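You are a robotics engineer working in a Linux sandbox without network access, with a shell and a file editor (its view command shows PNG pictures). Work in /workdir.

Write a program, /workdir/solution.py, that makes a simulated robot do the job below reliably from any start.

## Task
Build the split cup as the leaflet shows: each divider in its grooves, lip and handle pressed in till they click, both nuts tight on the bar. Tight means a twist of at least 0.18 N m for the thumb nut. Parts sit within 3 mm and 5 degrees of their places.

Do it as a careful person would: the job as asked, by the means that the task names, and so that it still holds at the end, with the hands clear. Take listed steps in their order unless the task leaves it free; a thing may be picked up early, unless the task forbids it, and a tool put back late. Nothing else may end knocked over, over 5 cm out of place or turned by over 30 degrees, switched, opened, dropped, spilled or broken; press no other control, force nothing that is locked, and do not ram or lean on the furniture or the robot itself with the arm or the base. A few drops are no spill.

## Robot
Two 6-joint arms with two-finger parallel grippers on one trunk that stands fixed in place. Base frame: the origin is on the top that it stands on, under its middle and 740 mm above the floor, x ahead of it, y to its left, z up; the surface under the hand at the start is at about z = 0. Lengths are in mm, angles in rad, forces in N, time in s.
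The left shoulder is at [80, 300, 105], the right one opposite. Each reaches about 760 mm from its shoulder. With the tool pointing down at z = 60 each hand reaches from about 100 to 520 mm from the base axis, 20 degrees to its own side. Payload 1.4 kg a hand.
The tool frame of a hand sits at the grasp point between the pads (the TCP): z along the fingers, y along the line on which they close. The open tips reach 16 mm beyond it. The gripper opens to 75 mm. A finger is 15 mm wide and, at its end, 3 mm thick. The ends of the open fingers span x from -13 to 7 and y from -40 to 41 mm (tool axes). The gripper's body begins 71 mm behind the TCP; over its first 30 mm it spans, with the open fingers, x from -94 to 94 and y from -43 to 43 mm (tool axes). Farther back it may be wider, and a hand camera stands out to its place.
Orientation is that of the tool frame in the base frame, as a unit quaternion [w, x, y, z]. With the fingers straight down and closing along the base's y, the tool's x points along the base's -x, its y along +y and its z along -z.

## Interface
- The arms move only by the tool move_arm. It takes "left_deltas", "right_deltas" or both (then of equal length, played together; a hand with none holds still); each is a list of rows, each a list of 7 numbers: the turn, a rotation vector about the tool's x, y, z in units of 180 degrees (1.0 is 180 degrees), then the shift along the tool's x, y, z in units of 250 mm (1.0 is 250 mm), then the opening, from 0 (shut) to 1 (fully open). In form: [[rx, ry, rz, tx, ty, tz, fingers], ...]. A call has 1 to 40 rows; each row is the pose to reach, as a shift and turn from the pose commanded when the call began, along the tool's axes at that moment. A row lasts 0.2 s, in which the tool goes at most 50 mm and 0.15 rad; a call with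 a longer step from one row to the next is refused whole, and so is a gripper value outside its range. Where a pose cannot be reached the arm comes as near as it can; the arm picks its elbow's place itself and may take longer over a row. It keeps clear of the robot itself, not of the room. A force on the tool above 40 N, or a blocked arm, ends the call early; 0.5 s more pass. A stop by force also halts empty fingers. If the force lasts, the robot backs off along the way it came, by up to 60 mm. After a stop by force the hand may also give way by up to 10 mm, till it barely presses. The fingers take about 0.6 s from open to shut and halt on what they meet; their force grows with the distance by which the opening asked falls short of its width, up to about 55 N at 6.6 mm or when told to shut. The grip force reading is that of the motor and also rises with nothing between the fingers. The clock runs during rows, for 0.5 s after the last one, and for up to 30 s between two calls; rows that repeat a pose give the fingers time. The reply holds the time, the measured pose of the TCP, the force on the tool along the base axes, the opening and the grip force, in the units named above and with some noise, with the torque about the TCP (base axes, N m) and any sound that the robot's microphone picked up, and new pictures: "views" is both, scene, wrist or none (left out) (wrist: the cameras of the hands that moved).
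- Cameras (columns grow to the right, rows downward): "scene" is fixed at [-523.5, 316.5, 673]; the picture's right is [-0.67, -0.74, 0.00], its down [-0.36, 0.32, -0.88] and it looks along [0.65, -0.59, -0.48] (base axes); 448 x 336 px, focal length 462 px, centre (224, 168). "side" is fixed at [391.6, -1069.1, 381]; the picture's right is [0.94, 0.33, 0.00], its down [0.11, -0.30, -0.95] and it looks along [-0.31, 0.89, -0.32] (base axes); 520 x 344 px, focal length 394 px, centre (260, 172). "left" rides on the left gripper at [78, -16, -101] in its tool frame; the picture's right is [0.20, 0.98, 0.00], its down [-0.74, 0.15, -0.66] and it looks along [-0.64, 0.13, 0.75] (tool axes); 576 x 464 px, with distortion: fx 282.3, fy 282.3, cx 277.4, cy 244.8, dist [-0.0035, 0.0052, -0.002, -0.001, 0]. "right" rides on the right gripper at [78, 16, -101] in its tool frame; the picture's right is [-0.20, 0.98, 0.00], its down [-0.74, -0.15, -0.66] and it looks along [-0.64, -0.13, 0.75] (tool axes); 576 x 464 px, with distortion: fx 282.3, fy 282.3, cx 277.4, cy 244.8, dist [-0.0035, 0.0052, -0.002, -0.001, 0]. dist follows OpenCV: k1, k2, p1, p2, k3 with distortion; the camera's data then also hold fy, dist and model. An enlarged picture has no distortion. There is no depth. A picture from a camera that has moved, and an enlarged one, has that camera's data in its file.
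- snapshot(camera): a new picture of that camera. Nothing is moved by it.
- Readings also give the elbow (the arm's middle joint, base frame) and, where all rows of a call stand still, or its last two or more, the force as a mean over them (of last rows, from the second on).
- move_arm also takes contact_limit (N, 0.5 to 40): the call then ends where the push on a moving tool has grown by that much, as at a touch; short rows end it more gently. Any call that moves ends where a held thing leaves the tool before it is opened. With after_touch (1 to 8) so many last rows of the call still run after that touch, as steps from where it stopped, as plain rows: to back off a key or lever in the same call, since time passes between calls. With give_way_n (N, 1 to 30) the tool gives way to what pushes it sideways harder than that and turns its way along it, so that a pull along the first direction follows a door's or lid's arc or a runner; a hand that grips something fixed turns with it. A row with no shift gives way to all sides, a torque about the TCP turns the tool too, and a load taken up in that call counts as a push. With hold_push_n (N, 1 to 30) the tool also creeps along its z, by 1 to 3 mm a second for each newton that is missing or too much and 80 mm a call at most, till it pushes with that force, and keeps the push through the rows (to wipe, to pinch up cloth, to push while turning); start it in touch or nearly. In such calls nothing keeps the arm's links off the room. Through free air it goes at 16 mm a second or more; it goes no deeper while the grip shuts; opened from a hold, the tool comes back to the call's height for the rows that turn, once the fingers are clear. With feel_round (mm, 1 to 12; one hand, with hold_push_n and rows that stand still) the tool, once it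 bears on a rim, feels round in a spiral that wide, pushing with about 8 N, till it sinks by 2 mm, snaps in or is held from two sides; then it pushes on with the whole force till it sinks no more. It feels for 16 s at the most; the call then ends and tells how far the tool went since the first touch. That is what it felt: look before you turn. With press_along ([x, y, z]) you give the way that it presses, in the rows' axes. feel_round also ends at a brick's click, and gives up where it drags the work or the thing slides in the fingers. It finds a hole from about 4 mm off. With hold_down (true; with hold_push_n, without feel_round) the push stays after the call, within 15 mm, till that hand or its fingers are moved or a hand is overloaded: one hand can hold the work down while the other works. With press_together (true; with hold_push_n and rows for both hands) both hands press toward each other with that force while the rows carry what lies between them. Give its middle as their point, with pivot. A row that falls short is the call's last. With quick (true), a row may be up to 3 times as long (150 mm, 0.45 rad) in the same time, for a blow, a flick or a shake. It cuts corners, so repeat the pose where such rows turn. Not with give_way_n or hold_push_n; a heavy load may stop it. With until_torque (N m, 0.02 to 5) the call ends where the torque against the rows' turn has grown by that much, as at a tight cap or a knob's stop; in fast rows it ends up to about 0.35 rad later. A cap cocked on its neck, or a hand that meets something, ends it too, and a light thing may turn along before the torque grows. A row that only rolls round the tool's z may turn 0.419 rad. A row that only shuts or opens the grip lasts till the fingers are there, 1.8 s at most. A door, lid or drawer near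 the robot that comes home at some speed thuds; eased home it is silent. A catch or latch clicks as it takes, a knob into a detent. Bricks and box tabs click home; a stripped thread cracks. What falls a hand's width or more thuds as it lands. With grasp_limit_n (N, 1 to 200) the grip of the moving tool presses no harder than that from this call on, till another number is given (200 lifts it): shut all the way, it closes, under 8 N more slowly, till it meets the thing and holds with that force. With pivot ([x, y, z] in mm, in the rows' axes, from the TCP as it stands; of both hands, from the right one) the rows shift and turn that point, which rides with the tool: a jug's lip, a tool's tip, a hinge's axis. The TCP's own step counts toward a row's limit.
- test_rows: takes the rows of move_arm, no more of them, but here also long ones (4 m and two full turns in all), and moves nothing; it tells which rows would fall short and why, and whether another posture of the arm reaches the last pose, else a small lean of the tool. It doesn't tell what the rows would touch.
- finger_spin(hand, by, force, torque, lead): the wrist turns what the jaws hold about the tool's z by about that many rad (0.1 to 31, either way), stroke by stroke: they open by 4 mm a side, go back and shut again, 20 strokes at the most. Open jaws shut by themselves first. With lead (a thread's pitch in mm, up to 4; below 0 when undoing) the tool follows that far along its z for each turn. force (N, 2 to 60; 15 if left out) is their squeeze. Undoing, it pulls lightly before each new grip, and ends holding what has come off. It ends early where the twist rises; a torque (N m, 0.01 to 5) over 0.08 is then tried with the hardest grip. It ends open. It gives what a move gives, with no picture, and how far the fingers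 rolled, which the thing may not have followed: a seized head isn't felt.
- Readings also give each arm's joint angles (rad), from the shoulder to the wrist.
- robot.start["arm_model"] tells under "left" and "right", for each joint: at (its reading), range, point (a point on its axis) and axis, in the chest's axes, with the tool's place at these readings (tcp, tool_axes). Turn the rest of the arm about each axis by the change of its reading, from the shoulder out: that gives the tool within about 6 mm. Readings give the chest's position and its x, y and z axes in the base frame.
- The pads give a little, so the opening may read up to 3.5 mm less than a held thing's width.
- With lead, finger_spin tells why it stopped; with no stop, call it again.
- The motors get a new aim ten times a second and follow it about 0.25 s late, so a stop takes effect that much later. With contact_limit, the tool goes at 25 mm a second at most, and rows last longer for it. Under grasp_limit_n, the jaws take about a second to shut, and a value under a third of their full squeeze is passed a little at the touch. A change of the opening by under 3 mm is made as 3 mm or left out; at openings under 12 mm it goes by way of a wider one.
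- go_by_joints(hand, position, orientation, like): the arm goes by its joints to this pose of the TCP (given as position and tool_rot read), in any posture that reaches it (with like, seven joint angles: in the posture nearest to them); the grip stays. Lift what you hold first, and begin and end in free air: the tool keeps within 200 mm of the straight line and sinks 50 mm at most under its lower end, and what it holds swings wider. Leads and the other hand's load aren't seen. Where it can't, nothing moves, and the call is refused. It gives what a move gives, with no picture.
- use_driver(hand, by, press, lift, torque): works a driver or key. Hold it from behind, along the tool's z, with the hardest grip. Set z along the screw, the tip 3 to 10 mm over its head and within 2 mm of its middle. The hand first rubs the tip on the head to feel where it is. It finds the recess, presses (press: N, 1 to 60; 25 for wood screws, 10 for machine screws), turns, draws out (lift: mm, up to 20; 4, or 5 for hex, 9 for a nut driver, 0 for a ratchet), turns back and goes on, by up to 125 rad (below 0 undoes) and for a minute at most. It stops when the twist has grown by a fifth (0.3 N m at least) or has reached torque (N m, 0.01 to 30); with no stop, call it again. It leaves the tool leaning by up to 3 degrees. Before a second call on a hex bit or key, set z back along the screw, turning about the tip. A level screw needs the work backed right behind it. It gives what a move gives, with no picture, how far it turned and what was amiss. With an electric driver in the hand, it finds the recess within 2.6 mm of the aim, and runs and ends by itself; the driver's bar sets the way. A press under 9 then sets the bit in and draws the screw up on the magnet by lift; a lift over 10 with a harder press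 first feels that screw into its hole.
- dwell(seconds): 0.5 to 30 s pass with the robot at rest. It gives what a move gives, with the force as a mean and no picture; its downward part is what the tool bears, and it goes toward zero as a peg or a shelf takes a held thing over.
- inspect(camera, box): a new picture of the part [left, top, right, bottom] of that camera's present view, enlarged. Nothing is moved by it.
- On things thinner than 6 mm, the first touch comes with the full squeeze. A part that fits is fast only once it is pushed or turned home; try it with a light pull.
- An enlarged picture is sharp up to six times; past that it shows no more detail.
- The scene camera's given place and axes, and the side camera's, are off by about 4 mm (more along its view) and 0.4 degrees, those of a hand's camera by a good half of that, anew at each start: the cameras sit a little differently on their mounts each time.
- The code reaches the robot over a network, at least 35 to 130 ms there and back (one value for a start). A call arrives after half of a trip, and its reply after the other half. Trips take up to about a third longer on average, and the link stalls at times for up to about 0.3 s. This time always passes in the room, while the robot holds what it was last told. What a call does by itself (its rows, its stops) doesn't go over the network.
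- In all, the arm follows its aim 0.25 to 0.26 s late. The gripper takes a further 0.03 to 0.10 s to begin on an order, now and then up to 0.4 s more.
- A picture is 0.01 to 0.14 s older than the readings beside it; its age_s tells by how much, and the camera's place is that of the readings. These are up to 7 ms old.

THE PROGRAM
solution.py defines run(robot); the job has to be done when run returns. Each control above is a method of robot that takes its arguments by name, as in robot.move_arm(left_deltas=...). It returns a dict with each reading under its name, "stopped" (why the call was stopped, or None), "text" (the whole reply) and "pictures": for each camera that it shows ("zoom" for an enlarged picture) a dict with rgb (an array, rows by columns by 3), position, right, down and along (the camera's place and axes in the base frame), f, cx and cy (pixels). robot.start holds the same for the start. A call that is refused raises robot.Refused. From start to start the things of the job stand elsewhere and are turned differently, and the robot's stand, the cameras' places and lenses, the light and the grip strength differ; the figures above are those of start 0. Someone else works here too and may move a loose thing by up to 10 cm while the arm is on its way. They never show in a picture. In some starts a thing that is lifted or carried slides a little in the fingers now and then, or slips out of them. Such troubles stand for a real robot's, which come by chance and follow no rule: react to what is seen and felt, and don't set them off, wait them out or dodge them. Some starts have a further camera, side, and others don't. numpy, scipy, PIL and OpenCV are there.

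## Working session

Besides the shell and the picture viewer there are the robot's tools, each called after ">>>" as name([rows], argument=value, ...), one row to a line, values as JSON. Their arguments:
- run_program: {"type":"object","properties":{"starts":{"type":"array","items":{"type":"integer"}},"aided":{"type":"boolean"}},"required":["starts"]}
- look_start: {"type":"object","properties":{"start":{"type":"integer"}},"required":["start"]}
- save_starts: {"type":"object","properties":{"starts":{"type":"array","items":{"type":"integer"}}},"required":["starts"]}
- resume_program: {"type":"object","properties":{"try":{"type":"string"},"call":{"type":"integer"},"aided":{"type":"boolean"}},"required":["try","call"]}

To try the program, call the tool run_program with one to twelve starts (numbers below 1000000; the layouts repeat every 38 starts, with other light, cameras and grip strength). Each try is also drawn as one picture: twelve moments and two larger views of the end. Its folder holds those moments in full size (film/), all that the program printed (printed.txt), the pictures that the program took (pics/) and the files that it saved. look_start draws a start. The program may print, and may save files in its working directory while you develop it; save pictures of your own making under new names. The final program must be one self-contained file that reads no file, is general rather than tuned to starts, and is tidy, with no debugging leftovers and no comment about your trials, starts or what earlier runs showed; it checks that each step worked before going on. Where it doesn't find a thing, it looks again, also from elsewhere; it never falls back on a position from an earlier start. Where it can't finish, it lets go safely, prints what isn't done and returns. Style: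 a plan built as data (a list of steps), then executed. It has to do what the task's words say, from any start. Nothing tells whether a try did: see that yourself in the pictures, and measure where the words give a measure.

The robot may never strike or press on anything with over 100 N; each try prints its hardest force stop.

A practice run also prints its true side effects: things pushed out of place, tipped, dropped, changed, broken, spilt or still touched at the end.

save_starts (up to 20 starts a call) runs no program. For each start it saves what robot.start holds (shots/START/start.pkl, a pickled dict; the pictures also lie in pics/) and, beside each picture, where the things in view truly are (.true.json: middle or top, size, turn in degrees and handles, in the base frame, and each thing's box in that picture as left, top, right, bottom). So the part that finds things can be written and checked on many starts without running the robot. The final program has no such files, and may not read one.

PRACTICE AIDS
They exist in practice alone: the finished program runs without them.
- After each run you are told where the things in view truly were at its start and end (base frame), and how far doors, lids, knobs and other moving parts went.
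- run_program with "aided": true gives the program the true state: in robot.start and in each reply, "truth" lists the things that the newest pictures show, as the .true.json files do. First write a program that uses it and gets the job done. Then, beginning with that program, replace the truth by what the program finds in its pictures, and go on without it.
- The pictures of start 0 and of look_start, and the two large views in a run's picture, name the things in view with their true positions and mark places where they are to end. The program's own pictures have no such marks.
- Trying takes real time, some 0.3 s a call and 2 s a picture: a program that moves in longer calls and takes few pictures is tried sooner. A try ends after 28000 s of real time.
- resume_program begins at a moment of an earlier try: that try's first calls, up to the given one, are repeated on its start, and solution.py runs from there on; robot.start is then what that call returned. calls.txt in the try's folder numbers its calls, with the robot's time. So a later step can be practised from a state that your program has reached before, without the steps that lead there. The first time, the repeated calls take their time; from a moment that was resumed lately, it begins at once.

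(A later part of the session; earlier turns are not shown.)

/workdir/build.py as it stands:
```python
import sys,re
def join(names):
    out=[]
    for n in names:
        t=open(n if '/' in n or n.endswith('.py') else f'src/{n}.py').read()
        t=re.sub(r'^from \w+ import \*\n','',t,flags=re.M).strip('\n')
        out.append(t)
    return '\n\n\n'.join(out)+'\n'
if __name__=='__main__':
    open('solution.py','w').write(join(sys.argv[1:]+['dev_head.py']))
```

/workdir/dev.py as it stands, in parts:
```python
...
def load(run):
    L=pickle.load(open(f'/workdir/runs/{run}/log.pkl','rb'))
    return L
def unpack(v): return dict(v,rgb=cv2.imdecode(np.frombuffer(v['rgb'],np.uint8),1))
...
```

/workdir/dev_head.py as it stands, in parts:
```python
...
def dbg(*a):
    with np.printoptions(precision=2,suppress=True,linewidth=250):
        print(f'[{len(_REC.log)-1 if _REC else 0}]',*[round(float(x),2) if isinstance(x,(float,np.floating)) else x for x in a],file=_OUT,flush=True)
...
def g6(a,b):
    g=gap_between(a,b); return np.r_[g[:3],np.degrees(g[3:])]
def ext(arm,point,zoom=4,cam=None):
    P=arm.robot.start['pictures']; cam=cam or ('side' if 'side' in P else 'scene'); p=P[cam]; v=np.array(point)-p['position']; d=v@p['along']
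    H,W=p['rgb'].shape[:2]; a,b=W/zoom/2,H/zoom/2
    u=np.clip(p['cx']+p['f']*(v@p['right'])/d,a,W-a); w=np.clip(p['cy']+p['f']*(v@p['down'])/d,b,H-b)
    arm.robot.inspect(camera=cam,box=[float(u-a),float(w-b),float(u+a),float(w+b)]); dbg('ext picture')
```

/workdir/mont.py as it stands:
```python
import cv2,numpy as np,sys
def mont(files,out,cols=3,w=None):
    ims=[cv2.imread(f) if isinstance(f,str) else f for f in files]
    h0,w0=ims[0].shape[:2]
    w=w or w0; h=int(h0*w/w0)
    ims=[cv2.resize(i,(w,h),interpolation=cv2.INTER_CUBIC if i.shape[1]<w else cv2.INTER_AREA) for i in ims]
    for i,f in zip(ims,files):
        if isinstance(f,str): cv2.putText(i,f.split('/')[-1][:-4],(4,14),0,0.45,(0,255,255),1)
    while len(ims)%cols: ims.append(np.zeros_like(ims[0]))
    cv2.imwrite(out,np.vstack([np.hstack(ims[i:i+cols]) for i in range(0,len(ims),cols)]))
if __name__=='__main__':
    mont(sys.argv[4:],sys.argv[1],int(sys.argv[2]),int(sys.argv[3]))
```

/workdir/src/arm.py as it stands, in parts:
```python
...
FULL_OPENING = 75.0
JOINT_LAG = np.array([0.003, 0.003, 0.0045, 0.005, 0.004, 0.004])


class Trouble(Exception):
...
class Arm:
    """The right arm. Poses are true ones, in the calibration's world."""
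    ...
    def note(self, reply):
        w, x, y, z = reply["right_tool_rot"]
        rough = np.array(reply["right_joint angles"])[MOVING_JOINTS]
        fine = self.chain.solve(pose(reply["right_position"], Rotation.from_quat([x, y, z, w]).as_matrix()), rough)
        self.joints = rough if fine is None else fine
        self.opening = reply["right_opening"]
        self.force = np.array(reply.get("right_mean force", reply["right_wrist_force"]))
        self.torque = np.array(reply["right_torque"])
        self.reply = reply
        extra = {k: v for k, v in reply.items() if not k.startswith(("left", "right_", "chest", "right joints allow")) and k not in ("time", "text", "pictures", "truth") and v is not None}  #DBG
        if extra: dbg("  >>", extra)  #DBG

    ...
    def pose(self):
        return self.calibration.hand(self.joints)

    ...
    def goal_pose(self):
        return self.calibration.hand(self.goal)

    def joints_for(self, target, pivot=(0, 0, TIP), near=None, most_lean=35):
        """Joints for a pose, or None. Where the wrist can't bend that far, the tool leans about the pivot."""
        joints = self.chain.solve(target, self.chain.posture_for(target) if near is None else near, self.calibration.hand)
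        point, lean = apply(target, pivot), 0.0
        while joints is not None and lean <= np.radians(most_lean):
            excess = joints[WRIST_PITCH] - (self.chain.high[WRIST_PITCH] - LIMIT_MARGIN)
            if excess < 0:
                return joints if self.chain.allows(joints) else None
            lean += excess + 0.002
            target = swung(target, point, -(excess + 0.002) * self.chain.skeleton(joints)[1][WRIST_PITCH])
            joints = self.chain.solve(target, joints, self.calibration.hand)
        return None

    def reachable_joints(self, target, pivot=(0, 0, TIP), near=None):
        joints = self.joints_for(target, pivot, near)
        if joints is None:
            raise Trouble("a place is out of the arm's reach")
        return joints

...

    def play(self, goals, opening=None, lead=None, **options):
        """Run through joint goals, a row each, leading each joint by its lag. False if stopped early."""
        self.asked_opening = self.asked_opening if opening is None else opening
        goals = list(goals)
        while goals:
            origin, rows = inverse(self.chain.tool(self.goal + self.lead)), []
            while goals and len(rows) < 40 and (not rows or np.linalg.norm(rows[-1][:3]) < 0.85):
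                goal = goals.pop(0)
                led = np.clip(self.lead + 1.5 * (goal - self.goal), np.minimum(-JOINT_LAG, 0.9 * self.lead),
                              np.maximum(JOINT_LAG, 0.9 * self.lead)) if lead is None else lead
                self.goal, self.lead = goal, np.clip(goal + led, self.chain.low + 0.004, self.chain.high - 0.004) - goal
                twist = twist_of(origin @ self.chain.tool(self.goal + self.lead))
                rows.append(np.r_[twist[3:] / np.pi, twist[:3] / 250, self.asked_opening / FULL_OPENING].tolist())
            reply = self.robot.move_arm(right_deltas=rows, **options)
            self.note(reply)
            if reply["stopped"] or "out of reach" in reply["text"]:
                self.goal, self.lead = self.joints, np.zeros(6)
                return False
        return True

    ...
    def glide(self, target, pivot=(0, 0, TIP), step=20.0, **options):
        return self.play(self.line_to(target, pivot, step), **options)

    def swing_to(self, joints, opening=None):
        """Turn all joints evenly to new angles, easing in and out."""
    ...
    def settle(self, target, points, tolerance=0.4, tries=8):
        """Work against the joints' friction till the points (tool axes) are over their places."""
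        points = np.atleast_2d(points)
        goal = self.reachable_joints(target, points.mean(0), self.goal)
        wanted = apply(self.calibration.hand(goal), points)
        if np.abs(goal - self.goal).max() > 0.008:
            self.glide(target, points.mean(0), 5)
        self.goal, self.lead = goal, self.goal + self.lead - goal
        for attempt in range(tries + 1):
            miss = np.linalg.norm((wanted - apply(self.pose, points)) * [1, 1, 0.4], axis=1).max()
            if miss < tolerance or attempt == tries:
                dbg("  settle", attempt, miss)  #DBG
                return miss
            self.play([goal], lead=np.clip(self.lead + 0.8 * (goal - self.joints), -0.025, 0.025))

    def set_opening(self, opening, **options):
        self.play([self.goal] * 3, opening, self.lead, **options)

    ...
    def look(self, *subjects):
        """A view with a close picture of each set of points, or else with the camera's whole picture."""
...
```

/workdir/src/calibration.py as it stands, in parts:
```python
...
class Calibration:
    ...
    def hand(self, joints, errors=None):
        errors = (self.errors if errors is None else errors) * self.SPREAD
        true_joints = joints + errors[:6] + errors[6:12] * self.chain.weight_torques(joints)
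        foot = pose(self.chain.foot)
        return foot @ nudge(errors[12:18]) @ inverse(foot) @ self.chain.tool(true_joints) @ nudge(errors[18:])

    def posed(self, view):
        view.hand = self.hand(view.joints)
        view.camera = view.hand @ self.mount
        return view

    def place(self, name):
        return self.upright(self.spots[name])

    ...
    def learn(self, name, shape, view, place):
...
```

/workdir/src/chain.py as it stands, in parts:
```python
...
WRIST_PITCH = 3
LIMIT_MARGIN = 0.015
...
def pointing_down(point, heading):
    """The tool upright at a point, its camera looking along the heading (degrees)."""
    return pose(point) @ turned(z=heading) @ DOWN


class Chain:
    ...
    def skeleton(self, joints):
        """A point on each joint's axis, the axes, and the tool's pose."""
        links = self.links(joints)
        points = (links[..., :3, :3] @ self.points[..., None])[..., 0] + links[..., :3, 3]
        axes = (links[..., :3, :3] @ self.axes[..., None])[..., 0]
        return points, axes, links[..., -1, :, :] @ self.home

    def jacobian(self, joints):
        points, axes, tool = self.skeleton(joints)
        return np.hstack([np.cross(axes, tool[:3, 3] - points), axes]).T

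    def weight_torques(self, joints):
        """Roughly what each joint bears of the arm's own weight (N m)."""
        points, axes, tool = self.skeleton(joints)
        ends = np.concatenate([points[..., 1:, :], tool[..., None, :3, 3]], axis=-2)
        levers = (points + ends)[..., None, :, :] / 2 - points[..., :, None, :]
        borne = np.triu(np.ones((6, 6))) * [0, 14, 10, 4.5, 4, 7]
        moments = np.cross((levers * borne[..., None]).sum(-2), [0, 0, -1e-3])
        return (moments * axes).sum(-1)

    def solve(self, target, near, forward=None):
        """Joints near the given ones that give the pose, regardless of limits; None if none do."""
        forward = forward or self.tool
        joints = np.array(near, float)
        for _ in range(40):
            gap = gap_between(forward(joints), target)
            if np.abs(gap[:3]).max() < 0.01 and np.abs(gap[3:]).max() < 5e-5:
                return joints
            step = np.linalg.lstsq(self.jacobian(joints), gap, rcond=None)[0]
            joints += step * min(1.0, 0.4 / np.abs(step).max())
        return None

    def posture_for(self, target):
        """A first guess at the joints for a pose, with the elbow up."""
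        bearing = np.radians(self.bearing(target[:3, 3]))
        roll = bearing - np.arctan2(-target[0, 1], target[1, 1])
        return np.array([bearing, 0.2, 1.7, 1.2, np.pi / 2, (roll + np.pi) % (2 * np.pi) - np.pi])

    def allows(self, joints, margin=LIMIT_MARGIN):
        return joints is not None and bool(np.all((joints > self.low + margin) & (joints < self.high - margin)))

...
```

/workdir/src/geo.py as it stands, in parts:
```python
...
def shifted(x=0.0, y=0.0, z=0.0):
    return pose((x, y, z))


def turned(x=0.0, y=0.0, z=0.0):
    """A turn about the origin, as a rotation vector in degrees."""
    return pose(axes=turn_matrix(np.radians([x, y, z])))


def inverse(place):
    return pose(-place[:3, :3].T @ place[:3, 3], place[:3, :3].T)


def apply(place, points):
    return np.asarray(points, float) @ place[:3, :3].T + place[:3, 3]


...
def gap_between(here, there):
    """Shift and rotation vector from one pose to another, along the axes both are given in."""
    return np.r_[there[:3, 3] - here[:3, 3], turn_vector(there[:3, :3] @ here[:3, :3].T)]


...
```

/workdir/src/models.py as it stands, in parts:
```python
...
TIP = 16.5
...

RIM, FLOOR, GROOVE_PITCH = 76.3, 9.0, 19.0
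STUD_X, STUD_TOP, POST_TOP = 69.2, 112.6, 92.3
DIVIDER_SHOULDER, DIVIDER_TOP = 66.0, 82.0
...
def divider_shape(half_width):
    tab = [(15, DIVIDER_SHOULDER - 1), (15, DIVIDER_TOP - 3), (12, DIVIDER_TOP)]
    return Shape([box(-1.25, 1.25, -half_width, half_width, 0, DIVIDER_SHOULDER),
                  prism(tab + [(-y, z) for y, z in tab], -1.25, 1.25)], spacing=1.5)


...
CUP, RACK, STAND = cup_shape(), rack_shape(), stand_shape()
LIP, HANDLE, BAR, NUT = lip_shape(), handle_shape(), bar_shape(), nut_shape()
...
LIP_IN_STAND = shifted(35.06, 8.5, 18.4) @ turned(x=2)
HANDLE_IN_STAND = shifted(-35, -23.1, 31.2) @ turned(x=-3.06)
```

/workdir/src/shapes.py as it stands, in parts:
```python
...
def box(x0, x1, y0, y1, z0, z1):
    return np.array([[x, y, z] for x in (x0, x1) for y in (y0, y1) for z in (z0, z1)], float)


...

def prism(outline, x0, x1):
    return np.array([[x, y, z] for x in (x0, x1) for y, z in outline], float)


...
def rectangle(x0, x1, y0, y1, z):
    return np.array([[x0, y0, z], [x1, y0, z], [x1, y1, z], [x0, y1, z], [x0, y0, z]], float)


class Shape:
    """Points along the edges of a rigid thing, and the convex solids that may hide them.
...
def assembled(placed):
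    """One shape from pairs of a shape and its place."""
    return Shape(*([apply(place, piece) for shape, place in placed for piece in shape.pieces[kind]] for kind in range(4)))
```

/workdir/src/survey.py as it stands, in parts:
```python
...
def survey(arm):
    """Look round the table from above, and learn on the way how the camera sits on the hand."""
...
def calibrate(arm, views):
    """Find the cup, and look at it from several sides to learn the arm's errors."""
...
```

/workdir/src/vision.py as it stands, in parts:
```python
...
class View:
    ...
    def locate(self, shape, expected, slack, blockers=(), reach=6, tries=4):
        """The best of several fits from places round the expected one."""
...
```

```bash
cd /workdir && python - <<'E'
import re
p='src/models.py'; t=open(p).read()
t=t.replace("RIM, FLOOR, GROOVE_PITCH = 76.3, 9.0, 19.0","RIM, FLOOR, GROOVE_PITCH = 76.3, 10.3, 19.0")
t=t.replace("""    return Shape([box(-1.25, 1.25, -half_width, half_width, 0, DIVIDER_SHOULDER),
                  prism(tab + [(-y, z) for y, z in tab], -1.25, 1.25)], spacing=1.5)""",
"""    return Shape([peg(1.25, half_width, DIVIDER_SHOULDER, (0.6, 2.5, 5)),
                  prism(tab + [(-y, z) for y, z in tab], -1.25, 1.25)], spacing=1.5)""")
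open(p,'w').write(t)
p='src/shapes.py'; t=open(p).read()
t=t.replace("def prism(",'''def peg(half_x, half_y, height, taper):
    """An upright box on the origin whose foot narrows by the taper's x and y over its z."""
    x, y = half_x - taper[0], half_y - taper[1]
    return np.vstack([box(-half_x, half_x, -half_y, half_y, taper[2], height), rectangle(-x, x, -y, y, 0)[:4]])


def prism(''')
open(p,'w').write(t)
p='src/arm.py'; t=open(p).read()
t=t.replace('("time", "text", "pictures", "truth")','("time", "text", "pictures", "truth", "arm_model")')
t=t.replace("JOINT_LAG = np.array([0.003, 0.003, 0.0045, 0.005, 0.004, 0.004])\n","JOINT_LAG = np.array([0.003, 0.003, 0.0045, 0.005, 0.004, 0.004])\nJOINT_STIFFNESS = np.array([80.0, 80.0, 80.0, 10.0, 10.0, 10.0])\n")
t=t.replace('''    def set_opening(''','''    def bear_down(self, force, point):
        """Wind up the joints so that the point (tool axes) presses straight down with that force (N)."""
        axis_points, axes, tool = self.chain.skeleton(self.goal)
        down = tool[:3, :3] @ self.goal_pose[2, :3] * -1e-3
        lead = np.cross(axes, apply(tool, point) - axis_points) @ down * force / JOINT_STIFFNESS
        count = int(np.abs(lead - self.lead).max() / 0.012) + 2
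        return self.play([self.goal] * count, leads=np.linspace(self.lead, lead, count + 1)[1:])

    def set_opening(''')
t=t.replace('''    def play(self, goals, opening=None, lead=None, **options):''','''    def play(self, goals, opening=None, leads=None, **options):''')
t=t.replace('''        goals = list(goals)
''','''        goals = list(zip(goals, [None] * len(goals) if leads is None else leads))
''')
t=t.replace("goal = goals.pop(0)","goal, lead = goals.pop(0)")
t=t.replace("self.play([goal], lead=np.clip(self.lead + 0.8 * (goal - self.joints), -0.025, 0.025))","self.play([goal], leads=[np.clip(self.lead + 0.8 * (goal - self.joints), -0.025, 0.025)])")
t=t.replace("self.play([self.goal] * 3, opening, self.lead, **options)","self.play([self.goal] * 3, opening, [self.lead] * 3, **options)")
open(p,'w').write(t)
E
cat > exp/lh0.py <<'E'
def run(robot):
    arm=Arm(robot); cal=arm.calibration; views=survey(arm); calibrate(arm,views)
    stand=cal.place('cup')@shifted(-30,250); D={'lip':(LIP,LIP_IN_STAND),'handle':(HANDLE,HANDLE_IN_STAND)}; placed=[]
    for k,hold,op,seat,mouth in [('lip',pointing_down((0,-5,46.5),90),53,shifted(0,-63,49),71.2),('handle',pointing_down((0,-2,48),90),28,shifted(0,67,42.4),72.1)]:
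        sh,loc=D[k]; t=stand@loc@hold
        arm.swing_to(arm.reachable_joints(shifted(z=80)@t),op); arm.glide(shifted(z=42)@t); arm.set_opening(op)
        v=arm.look(apply(stand,STAND.points)); m=v.locate(assembled([(STAND,np.eye(4)),*D.values()]),stand,(3,3,3,1,1,1),reach=10); dbg('stand',m.quality,g6(stand,m.place))
        cal.learn('stand',STAND,v,m.place); seen=inverse(v.camera)@m.place; cal.posed(v); stand=v.camera@seen
        m=v.locate(sh,stand@loc,(1,1,1,2,1,1),[(STAND,stand)],reach=3); dbg(k,m.quality,g6(stand@loc,m.place)); del D[k]
        t=m.place@hold; arm.settle(shifted(z=22)@t,(0,0,TIP),1); arm.glide(t,step=6); arm.settle(t,(0,0,TIP),.6)
        arm.set_opening(0); dbg('grip',arm.opening,arm.reply['right_grip_force'],g6(t,arm.pose),arm.force)
        grip=inverse(arm.pose)@m.place; foot=grip[:3,3]
        arm.glide(shifted(z=36)@t,foot,6); dbg('up',g6(arm.goal_pose,arm.pose),arm.force); arm.glide(shifted(z=110)@t,foot)
        cup=cal.place('cup')
        at=lambda z:cup@shifted(z=z-seat[2,3])@seat@inverse(grip)
        st=lambda:g6(shifted(z=-seat[2,3]),inverse(cup@seat)@arm.pose@grip)
        for h in (0,-45,-90,-170):
            arm.swing_to(arm.reachable_joints(shifted(0,-110)@cup@shifted(z=128)@turned(z=h)@inverse(grip),foot)); ext(arm,apply(arm.pose@grip,(0,10,20)),8)
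        arm.swing_to(arm.reachable_joints(at(130),foot)); arm.glide(at(mouth+12),foot,10)
        def see(tag):
            nonlocal cup,grip
            v=arm.look(np.vstack([apply(cup,CUP.points[CUP.points[:,2]>60]),apply(arm.pose@grip,sh.corners)]),apply(arm.pose@grip,sh.corners))
            bl=[(s,cup@p) for s,p in placed]
            h=v.locate(sh,arm.pose@grip,(.4,2,2,2,.4,.4),[(CUP,cup),*bl],reach=3); g2=inverse(arm.pose)@h.place
            c=v.locate(CUP,cup,(1.5,1.5,1.5,.4,.4,.4),[(sh,h.place),*bl],reach=3)
            dbg(tag,'held',h.quality,g6(arm.pose@grip,h.place),'cup',c.quality,g6(cup@shifted(z=76),c.place@shifted(z=76))); grip,cup=g2,c.place; dbg('   now',st(),arm.force)
        ends=lambda:apply(grip,[(10,0,0),(-10,0,0)])
        arm.settle(at(mouth+12),ends(),1); see('hover')
        arm.settle(at(mouth+2),ends(),.5); see('mouth'); ext(arm,apply(arm.pose@grip,(0,0,10)),8)
        for z in (mouth-2,mouth-6,mouth-14,seat[2,3]):
            ok=arm.glide(at(z),foot,3,contact_limit=12); dbg('z',z,ok,st(),arm.force)
            if not ok or st()[2]>z+8: break
        see('in')
        if st()[2]>mouth-4: ext(arm,apply(arm.pose@grip,(0,0,10)),8); return
        for f in (5,10,15,20,25,30):
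            ok=arm.bear_down(f,foot); dbg('f',f,ok,st(),arm.force,arm.torque)
            if not ok: break
        see('pressed'); ext(arm,apply(arm.pose@grip,(0,0,20)),8)
        arm.bear_down(0,foot); dbg(st()); arm.set_opening(op-4); dbg('open',arm.opening,st()); arm.glide(shifted(z=60)@arm.goal_pose,step=10); arm.set_opening(op)
        v=arm.look(apply(cup,CUP.points[CUP.points[:,2]>60]),apply(cup@seat,sh.corners)); placed.append((sh,seat))
        c=v.locate(CUP,cup,(1.5,1.5,1.5,.4,.4,.4),[(s,cup@p) for s,p in placed],reach=3); cup=c.place
        h=v.locate(sh,cup@seat,(1,1,3,2,1,1),[(CUP,cup)],reach=3); dbg('placed',c.quality,h.quality,g6(np.eye(4),inverse(cup@seat)@h.place))
E
python build.py $(cat LIB) exp/lh0.py
```

```text
(no output)
```

>>> run_program(starts=[0], aided=true)

```text
start 0: the program ran to its end; ended at 56 s after 40 calls; force stops 0; side effects: none; picture: runs/010_start0/film.png
truly, at the start (base frame, mm): narrow divider middle [254.0, -425.0, 47.0], turned -90.0 degrees; medium divider middle [374.0, -425.0, 47.0], turned -90.0 degrees; wide divider middle [336.0, -425.0, 47.0], turned -90.0 degrees; medium divider middle [216.0, -425.0, 47.0], turned -90.0 degrees; narrow divider middle [294.0, -425.0, 47.0], turned -90.0 degrees; clamp bar middle [220.0, -52.0, 6.0], turned -98.0 degrees; thumb nut middle [132.0, -516.0, 8.0], turned -109.0 degrees; thumb nut middle [386.0, -560.0, 8.0], turned -121.0 degrees; cup handle middle [231.0, 50.0, 42.0], turned -90.0 degrees; pouring lip middle [301.0, 48.0, 39.0], turned -90.0 degrees; scraper middle [278.0, -630.0, 61.0], turned -90.0 degrees; scraper middle [338.0, -630.0, 61.0], turned -90.0 degrees; beaker middle [253.0, -730.0, 45.0], turned -90.0 degrees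; flat stick middle [235.0, 505.0, 109.0], turned 180.0 degrees; drip glass middle [218.0, 505.0, 50.0], turned -90.0 degrees; paddle middle [363.0, -730.0, 83.0], turned -90.0 degrees
truly, at the end (base frame, mm): narrow divider middle [254.0, -425.0, 47.0], turned -90.0 degrees; medium divider middle [374.0, -425.0, 47.0], turned -90.0 degrees; wide divider middle [336.0, -425.0, 47.0], turned -90.0 degrees; medium divider middle [216.0, -425.0, 47.0], turned -90.0 degrees; narrow divider middle [294.0, -425.0, 47.0], turned -90.0 degrees; clamp bar middle [220.0, -52.0, 6.0], turned -98.0 degrees; thumb nut middle [132.0, -516.0, 8.0], turned -109.0 degrees; thumb nut middle [386.0, -560.0, 8.0], turned -121.0 degrees; cup handle middle [231.0, 50.0, 42.0], turned -90.0 degrees; pouring lip middle [301.0, 48.0, 39.0], turned -90.0 degrees; split cup middle [295.0, -196.0, 59.0], turned -90.0 degrees; leaflet middle [549.0, -196.0, 133.0], turned -79.0 degrees; flat stick middle [235.0, 505.0, 109.0], turned 180.0 degrees; drip glass middle [218.0, 505.0, 50.0], turned -90.0 degrees; spout middle [78.0, 450.0, 26.0], turned -90.0 degrees; leaflet middle [447.0, 690.0, 133.0], turned -90.0 degrees
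Traceback (most recent call last):
  File "solution.py", line 985, in run
    try: _run(_REC)
         ~~~~^^^^^^
  File "solution.py", line 923, in run
    arm.swing_to(arm.reachable_joints(shifted(z=80)@t),op); arm.glide(shifted(z=42)@t); arm.set_opening(op)
                 ~~~~~~~~~~~~~~~~~~~~^^^^^^^^^^^^^^^^^
  File "solution.py", line 748, in reachable_joints
    raise Trouble("a place is out of the arm's reach")
<run_path>.Trouble: a place is out of the arm's reach

cpu 2 calls 41 pictures 17
```

```bash
cd /workdir && cat > t.py <<'E'
from dev import *
import builtins; builtins.dbg=lambda *a:None
from arm import *
L=load('009_start0'); s=dict(L[0][2]); s['pictures']={k:unpack(v) for k,v in s['pictures'].items()}
class R: start=s
arm=Arm(R); ch=arm.chain
for p in [(300,54),(230,25)]:
  for z in (65,80,100,110,125,145,160,175,200):
    t=pointing_down((*p,z),90); q=ch.solve(t,ch.posture_for(t)); j=arm.joints_for(t)
    print(p,z,q,j, None if j is None else g6(t,ch.tool(j)))
E
python t.py
```

```text
(300, 54) 65 [ 1.03  0.82  0.91  1.41  1.57 -0.54] [ 1.03  0.82  0.91  1.41  1.57 -0.54] [-0. -0. -0.  0.  0.  0.]
(300, 54) 80 [ 1.03  0.83  0.83  1.48  1.57 -0.54] [ 1.03  0.83  0.83  1.48  1.57 -0.54] [-0. -0. -0. -0.  0. -0.]
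(300, 54) 100 [ 1.03  0.86  0.69  1.59  1.57 -0.54] [ 1.03  0.74  0.9   1.43  1.57 -0.54] [-0.57 -0.95 -0.04  3.3  -1.99 -0.  ]
(300, 54) 110 [ 1.03  0.89  0.6   1.65  1.57 -0.54] [ 1.03  0.66  1.    1.36  1.57 -0.54] [-1.12 -1.85 -0.14  6.45 -3.89 -0.  ]
(300, 54) 125 [ 1.03  0.98  0.36  1.8   1.57 -0.54] [ 1.03  0.48  1.23  1.16  1.57 -0.54] [-2.35 -3.89 -0.64 13.69 -8.26 -0.  ]
(300, 54) 145 None None None
(300, 54) 160 None None None
(300, 54) 175 None None None
(300, 54) 200 None None None
(230, 25) 65 [ 1.14  0.54  1.38  1.23  1.57 -0.43] [ 1.14  0.54  1.38  1.23  1.57 -0.43] [-0. -0. -0. -0. -0. -0.]
(230, 25) 80 [ 1.14  0.53  1.32  1.28  1.57 -0.43] [ 1.14  0.53  1.32  1.28  1.57 -0.43] [-0. -0. -0. -0. -0. -0.]
(230, 25) 100 [ 1.14  0.53  1.25  1.36  1.57 -0.43] [ 1.14  0.53  1.25  1.36  1.57 -0.43] [-0. -0. -0. -0. -0. -0.]
(230, 25) 110 [ 1.14  0.54  1.2   1.4   1.57 -0.43] [ 1.14  0.54  1.2   1.4   1.57 -0.43] [-0. -0. -0. -0. -0.  0.]
(230, 25) 125 [ 1.14  0.54  1.13  1.47  1.57 -0.43] [ 1.14  0.54  1.13  1.47  1.57 -0.43] [-0.   -0.01 -0.    0.   -0.    0.  ]
(230, 25) 145 [ 1.14  0.56  1.02  1.56  1.57 -0.43] [ 1.14  0.51  1.09  1.5   1.57 -0.43] [-0.27 -0.58 -0.01  2.02 -0.93  0.  ]
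(230, 25) 160 [ 1.14  0.58  0.93  1.63  1.57 -0.43] [ 1.14  0.44  1.14  1.45  1.57 -0.43] [-0.78 -1.7  -0.11  5.9  -2.72 -0.  ]
(230, 25) 175 [ 1.14  0.62  0.81  1.72  1.57 -0.43] [ 1.14  0.35  1.19  1.4   1.57 -0.43] [-1.35 -2.93 -0.32 10.25 -4.72  0.  ]
(230, 25) 200 [ 1.14  0.72  0.51  1.91  1.57 -0.43] [ 1.14  0.17  1.36  1.23  1.57 -0.43] [-2.61 -5.66 -1.22 20.16 -9.29 -0.  ]
```

```bash
cd /workdir && python - <<'E'
p='src/chain.py'; t=open(p).read()
a=t.index("    def jacobian"); b=t.index("    def weight_torques")
t=t[:a]+'''    def jacobian(self, joints, pivot=(0, 0, 0)):
        points, axes, tool = self.skeleton(joints)
        return np.hstack([np.cross(axes, apply(tool, pivot) - points), axes]).T

'''+t[b:]
a=t.index("    def solve"); b=t.index("    def posture_for")
t=t[:a]+'''    def solve(self, target, near, forward=None, pivot=(0, 0, 0), most_pitch=np.inf):
        """Joints near the given ones that give the pose, or None.

        Where the wrist would bend by more than most_pitch, the tool leans about the pivot instead.
        """
        forward = forward or self.tool
        joints = np.array(near, float)
        for _ in range(60):
            gap = gap_between(forward(joints) @ pose(pivot), target @ pose(pivot))
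            jacobian, room = self.jacobian(joints, pivot), most_pitch - joints[WRIST_PITCH]
            step = np.linalg.lstsq(jacobian, gap, rcond=None)[0]
            if step[WRIST_PITCH] > room:
                gap -= jacobian[:, WRIST_PITCH] * room
                jacobian[:3, WRIST_PITCH] = 0
                step = np.linalg.lstsq(jacobian, gap, rcond=None)[0]
                step[WRIST_PITCH] = room
            joints += step * 0.4 / max(0.4, np.abs(step).max())
            if np.abs(step).max() < 1e-4:
                return joints
        return None

'''+t[b:]
open(p,'w').write(t)
p='src/arm.py'; t=open(p).read()
a=t.index("    def joints_for"); b=t.index("    def reachable_joints")
t=t[:a]+'''    def joints_for(self, target, pivot=(0, 0, TIP), near=None):
        """Joints for a pose, or None. Where the wrist can't bend that far, the tool leans about the pivot."""
        joints = self.chain.solve(target, self.chain.posture_for(target) if near is None else near,
                                  self.calibration.hand, pivot, self.chain.high[WRIST_PITCH] - 1.1 * LIMIT_MARGIN)
        return joints if self.chain.allows(joints) else None

'''+t[b:]
t=t.replace('''        axis_points, axes, tool = self.chain.skeleton(self.goal)
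        down = tool[:3, :3] @ self.goal_pose[2, :3] * -1e-3
        lead = np.cross(axes, apply(tool, point) - axis_points) @ down * force / JOINT_STIFFNESS
''','''        heights = apply(self.goal_pose, point)[2] - (self.calibration.hand(self.goal + 1e-3 * np.eye(6)) @ [*point, 1])[:, 2]
        lead = heights * force / JOINT_STIFFNESS
''')
open(p,'w').write(t)
p='exp/lh0.py'; t=open(p).read()
t=t.replace("pointing_down((0,-5,46.5),90)","shifted(0,-1,31)@turned(x=15)@pointing_down((0,0,TIP),90)").replace("pointing_down((0,-2,48),90)","shifted(0,1,31.5)@turned(x=15)@pointing_down((0,0,TIP),90)")
open(p,'w').write(t)
E
python t.py; python build.py $(cat LIB) exp/lh0.py
```

```text
(300, 54) 65 [ 1.03  0.82  0.91  1.41  1.57 -0.54] [ 1.03  0.82  0.91  1.41  1.57 -0.54] [-0. -0. -0. -0.  0.  0.]
(300, 54) 80 [ 1.03  0.83  0.83  1.48  1.57 -0.54] [ 1.03  0.83  0.83  1.48  1.57 -0.54] [-0. -0. -0.  0. -0. -0.]
(300, 54) 100 [ 1.03  0.86  0.69  1.59  1.57 -0.54] [ 1.03  0.81  0.78  1.52  1.57 -0.54] [-0.24 -0.39 -0.01  1.37 -0.83 -0.  ]
(300, 54) 110 [ 1.03  0.89  0.6   1.65  1.57 -0.54] [ 1.03  0.78  0.79  1.52  1.57 -0.54] [-0.44 -0.73 -0.02  2.52 -1.52  0.  ]
(300, 54) 125 [ 1.03  0.98  0.36  1.8   1.57 -0.54] [ 1.03  0.75  0.79  1.52  1.57 -0.54] [-0.75 -1.24 -0.06  4.32 -2.6  -0.  ]
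(300, 54) 145 None [ 1.03  0.7   0.78  1.52  1.57 -0.54] [-1.18 -1.95 -0.16  6.8  -4.1  -0.  ]
(300, 54) 160 None [ 1.03  0.67  0.78  1.52  1.57 -0.54] [-1.51 -2.5  -0.26  8.72 -5.26 -0.  ]
(300, 54) 175 None [ 1.03  0.64  0.77  1.52  1.57 -0.54] [-1.84 -3.06 -0.39 10.7  -6.46 -0.  ]
(300, 54) 200 None [ 1.03  0.59  0.75  1.52  1.57 -0.54] [-2.42 -4.   -0.68 14.1  -8.51  0.  ]
(230, 25) 65 [ 1.14  0.54  1.38  1.23  1.57 -0.43] [ 1.14  0.54  1.38  1.23  1.57 -0.43] [-0. -0. -0.  0. -0.  0.]
(230, 25) 80 [ 1.14  0.53  1.32  1.28  1.57 -0.43] [ 1.14  0.53  1.32  1.28  1.57 -0.43] [-0. -0. -0.  0. -0. -0.]
(230, 25) 100 [ 1.14  0.53  1.25  1.36  1.57 -0.43] [ 1.14  0.53  1.25  1.36  1.57 -0.43] [-0. -0. -0.  0. -0.  0.]
(230, 25) 110 [ 1.14  0.54  1.2   1.4   1.57 -0.43] [ 1.14  0.54  1.2   1.4   1.57 -0.43] [-0. -0. -0.  0. -0.  0.]
(230, 25) 125 [ 1.14  0.54  1.13  1.47  1.57 -0.43] [ 1.14  0.54  1.13  1.47  1.57 -0.43] [-0. -0. -0.  0.  0. -0.]
(230, 25) 145 [ 1.14  0.56  1.02  1.56  1.57 -0.43] [ 1.14  0.53  1.07  1.52  1.57 -0.43] [-0.17 -0.37 -0.    1.28 -0.59  0.  ]
(230, 25) 160 [ 1.14  0.58  0.93  1.63  1.57 -0.43] [ 1.14  0.49  1.06  1.52  1.57 -0.43] [-0.48 -1.05 -0.04  3.65 -1.68  0.  ]
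(230, 25) 175 [ 1.14  0.62  0.81  1.72  1.57 -0.43] [ 1.14  0.45  1.05  1.52  1.57 -0.43] [-0.8  -1.74 -0.11  6.07 -2.8   0.  ]
(230, 25) 200 [ 1.14  0.72  0.51  1.91  1.57 -0.43] [ 1.14  0.4   1.03  1.52  1.57 -0.43] [-1.34 -2.91 -0.31 10.17 -4.69 -0.  ]
```

>>> run_program(starts=[0], aided=true)

```text
start 0: the program ran to its end; ended at 211 s after 158 calls; force stops 0; side effects: none; picture: runs/011_start0/film.png
truly, at the start (base frame, mm): narrow divider middle [254.0, -425.0, 47.0], turned -90.0 degrees; medium divider middle [374.0, -425.0, 47.0], turned -90.0 degrees; wide divider middle [336.0, -425.0, 47.0], turned -90.0 degrees; medium divider middle [216.0, -425.0, 47.0], turned -90.0 degrees; narrow divider middle [294.0, -425.0, 47.0], turned -90.0 degrees; clamp bar middle [220.0, -52.0, 6.0], turned -98.0 degrees; thumb nut middle [132.0, -516.0, 8.0], turned -109.0 degrees; thumb nut middle [386.0, -560.0, 8.0], turned -121.0 degrees; cup handle middle [231.0, 50.0, 42.0], turned -90.0 degrees; pouring lip middle [301.0, 48.0, 39.0], turned -90.0 degrees; scraper middle [278.0, -630.0, 61.0], turned -90.0 degrees; scraper middle [338.0, -630.0, 61.0], turned -90.0 degrees; beaker middle [253.0, -730.0, 45.0], turned -90.0 degrees; flat stick middle [235.0, 505.0, 109.0], turned 180.0 degrees; drip glass middle [218.0, 505.0, 50.0], turned -90.0 degrees; paddle middle [363.0, -730.0, 83.0], turned -90.0 degrees
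truly, at the end (base frame, mm): narrow divider middle [254.0, -425.0, 47.0], turned -90.0 degrees; medium divider middle [374.0, -425.0, 47.0], turned -90.0 degrees; wide divider middle [336.0, -425.0, 47.0], turned -90.0 degrees; medium divider middle [216.0, -425.0, 47.0], turned -90.0 degrees; narrow divider middle [294.0, -425.0, 47.0], turned -90.0 degrees; clamp bar middle [220.0, -52.0, 6.0], turned -98.0 degrees; thumb nut middle [132.0, -516.0, 8.0], turned -109.0 degrees; thumb nut middle [386.0, -560.0, 8.0], turned -121.0 degrees; cup handle middle [295.0, -111.0, 55.0], turned -90.0 degrees; pouring lip middle [295.0, -274.0, 71.0], turned -90.0 degrees; split cup middle [295.0, -196.0, 59.0], turned -90.0 degrees; leaflet middle [549.0, -196.0, 133.0], turned -79.0 degrees; flat stick middle [235.0, 505.0, 109.0], turned 180.0 degrees; drip glass middle [218.0, 505.0, 50.0], turned -90.0 degrees; spout middle [78.0, 450.0, 26.0], turned -90.0 degrees; leaflet middle [447.0, 690.0, 133.0], turned -90.0 degrees
cpu 5 calls 159 pictures 51
```

```bash
cd /workdir && cut -c1-230 runs/011_start0/debug.txt | tail -n +8; cat > ext.py <<'E'
# python ext.py run out cols w idx...
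from dev import *
run,out,cols,w,*idx=sys.argv[1:]; L=load(run); fs=[]
for i in idx:
    for k,v in L[int(i)][2]['pictures'].items():
        f=f'/tmp/{i}_{k}.png'; cv2.imwrite(f,unpack(v)['rgb'][:,:,::-1]); fs.append(f)
import subprocess; subprocess.run(['python','mont.py',out,cols,w,*fs])
E
python ext.py 011_start0 pics/a.png 4 400 $(grep 'ext picture' runs/011_start0/debug.txt | sed 's/\[\([0-9]*\)\].*/\1/')
```

```text
[45] stand 0.9 [-1.27  3.09  2.35  0.82  0.2   0.28]
[45] lip 0.94 [-0.01  0.1  -0.07  0.12  0.04  0.02]
[47]   settle 1 0.66
[48]   settle 0 0.54
[49] grip 40.2 54.8 [ 0.63  0.27 -0.1   0.05 -0.34  0.14] [0.65 0.42 0.77]
[50] up [ 1.05 -0.85  0.53 -0.27 -0.16  0.01] [-3.  -4.8 -1.5]
[53] ext picture
[55] ext picture
[57] ext picture
[59] ext picture
[64]   settle 2 0.81
[66] hover held 0.87 [ 0.8  -0.27  0.51 -0.57 -0.19  0.21] cup 0.84 [ 0.41  0.66  0.27 -0.2  -0.18 -0.27]
[66]    now [ 1.2  -0.45 82.23 -0.34 -0.04  0.37] [2.3 0.1 1.1]
[74]   settle 7 0.4
[76] mouth held 0.92 [ 0.03 -0.06  0.01 -0.05 -0.04  0.01] cup 0.82 [-0.05  0.1   0.02  0.11 -0.01  0.11]
[76]    now [-0.08 -0.53 73.62 -0.03 -0.01 -0.18] [ 1.4  0.1 -0.4]
[77] ext picture
[78] z 69.2 True [ 0.22  0.5  69.53 -0.01 -0.04  0.06] [ 2.7 -0.2  2.1]
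[79] z 65.2 True [-0.23  0.35 64.38 -0.08  0.04  0.07] [ 4.8 -0.8  2.4]
[80] z 57.2 True [-0.02 -0.31 56.52 -0.02  0.14 -0.08] [0.1 0.2 1. ]
[81] z 49.0 True [ 0.63 -0.31 51.41 -0.03 -0.04  0.06] [2.4 0.3 3. ]
[83] in held 0.96 [ 0.09  0.12 -0.08  0.06 -0.08 -0.05] cup 0.81 [ 0.52  0.46 -0.05  0.42  0.05  0.05]
[83]    now [ 0.18 -0.84 51.84 -0.39 -0.17 -0.04] [2.4 0.3 3. ]
[84] f 5 True [ 0.08 -0.46 51.75 -0.54 -0.17 -0.13] [ 2.2 -1.1  7.7] [-0.04 -0.05  0.06]
[85] f 10 True [-0.29 -1.86 51.69 -0.63 -0.06 -0.28] [ 3.2 -0.1 11.6] [-0.02 -0.3   0.02]
[86]   >> {'heard': 'snap'}
[86] f 15 True [-0.39 -2.23 50.64 -0.71 -0.14 -0.3 ] [ 1.   0.1 15.5] [ 0.05 -0.08  0.19]
[87] f 20 True [-1.88 -1.42 49.41 -0.62  0.23 -0.07] [ 4.7 -1.3 21.4] [ 0.05 -0.41  0.22]
[88] f 25 True [-2.96 -3.86 47.15 -0.95  0.92 -0.31] [ 4.4  2.1 24.6] [ 0.14 -0.34  0.07]
[89] f 30 True [-2.97 -2.39 46.87 -0.93  1.04  0.04] [-2.2  0.6 28.4] [ 0.25 -0.6   0.12]
[91] pressed held 0.95 [-0.01 -0.   -0.02 -0.02  0.02  0.  ] cup 0.79 [-2.59 -0.99 -4.45 -0.47  1.22  0.19]
[91]    now [-0.05 -1.14 50.74 -0.47 -0.16 -0.14] [-2.2  0.6 28.4]
[92] ext picture
[93] [ 2.48  0.27 54.53  0.15 -1.27 -0.36]
[94] open 49.1 [ 2.38  0.16 54.53  0.15 -1.27 -0.36]
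[98] placed 0.81 0.97 [-0.06 -1.25  1.36  0.04 -0.02 -0.1 ]
[102] stand 0.78 [ 1.2  -0.06  0.61 -0.13 -0.08 -0.06]
[102] handle 0.9 [ 0.09 -0.49  0.44 -0.45 -0.56 -0.32]
[103]   settle 0 0.77
[110]   settle 6 0.55
[111] grip 15.2 55.1 [ 0.08 -0.48 -0.21 -0.12 -0.01  0.11] [-0.8  -1.32 -0.51]
[112] up [ 0.41 -0.13 -2.72 -0.36  0.09 -0.05] [-1.  -1.6 -2. ]
[115] ext picture
[117] ext picture
[119] ext picture
[121] ext picture
[129]   settle 5 0.46
[131] hover held 0.73 [ 0.23  1.45 -0.2   0.64 -0.22  0.2 ] cup 0.9 [ 0.09  0.69 -0.05 -0.08  0.06 -0.22]
[131]    now [ 0.27  0.56 84.03  0.74 -0.29  0.13] [ 0.3  0.8 -0.7]
[134]   settle 2 0.45
[136] mouth held 0.76 [ 0.15  0.5  -0.06 -0.57 -0.05  0.03] cup 0.9 [-0.11  1.46 -0.01 -0.06 -0.03  0.21]
[136]    now [ 0.43 -0.94 73.03 -0.62  0.13 -0.1 ] [-0.4 -1.  -0.4]
[137] ext picture
[138] z 70.1 True [ 0.47  1.23 70.03 -0.09  0.12  0.42] [6.8 2.8 2.7]
[139] z 66.1 True [ 0.45  1.2  64.99  0.    0.05  0.32] [8.2 1.9 3.7]
[140] z 58.1 True [ 0.03  1.46 56.68  0.01  0.06  0.32] [6.7 2.2 3.7]
[141] z 42.4 True [ 0.66  0.48 43.86  0.39 -0.5   0.08] [-7.2 -1.6 -0.6]
[143] in held 0.94 [-0.07  0.15 -0.24  0.46  0.04 -0.06] cup 0.89 [ 0.52 -0.91  0.06  0.08 -0.19  0.06]
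[143]    now [ 0.02  1.5  43.46  0.78 -0.26 -0.03] [-7.2 -1.6 -0.6]
[144] f 5 True [ 0.11  0.79 43.24  0.39 -0.   -0.01] [-1.5 -0.6  5.5] [ 0.05 -0.16 -0.08]
[145] f 10 True [-0.44  1.15 42.99  0.24  0.01 -0.09] [-0.9 -1.7 10.9] [ 0.06 -0.28  0.02]
[146] f 15 True [-0.38  1.1  41.83  0.17  0.09 -0.  ] [ 0.7 -0.2 14.4] [ 0.11 -0.32  0.1 ]
[147] f 20 True [-0.18  0.32 41.16 -0.08  0.52 -0.18] [-2.9 -1.3 17.2] [ 0.04 -0.7   0.15]
[148] f 25 True [-1.97 -0.51 38.94 -0.46  0.75  0.  ] [ 2.4  1.1 24.7] [ 0.13 -0.55  0.14]
[149] f 30 True [-2.55 -1.33 37.3  -0.62  0.76 -0.01] [ 3.   2.4 28.1] [ 0.18 -0.54  0.15]
[151] pressed held 0.98 [-0.02  0.07 -0.11  0.15 -0.   -0.02] cup 0.83 [-2.05 -2.37 -3.38 -0.98  0.57  0.04]
[151]    now [-0.11  1.7  41.74  0.52  0.18 -0.07] [ 3.   2.4 28.1]
[152] ext picture
[153] [ 1.79  5.05 47.08  1.78 -0.32 -0.18]
[154]   >> {'heard': 'snap'}
[154] open 24.2 [ 2.1   4.93 46.98  1.77 -0.32 -0.18]
[158] placed 0.91 0.83 [-0.23  0.06  0.79  0.24 -0.1  -0.22]
```

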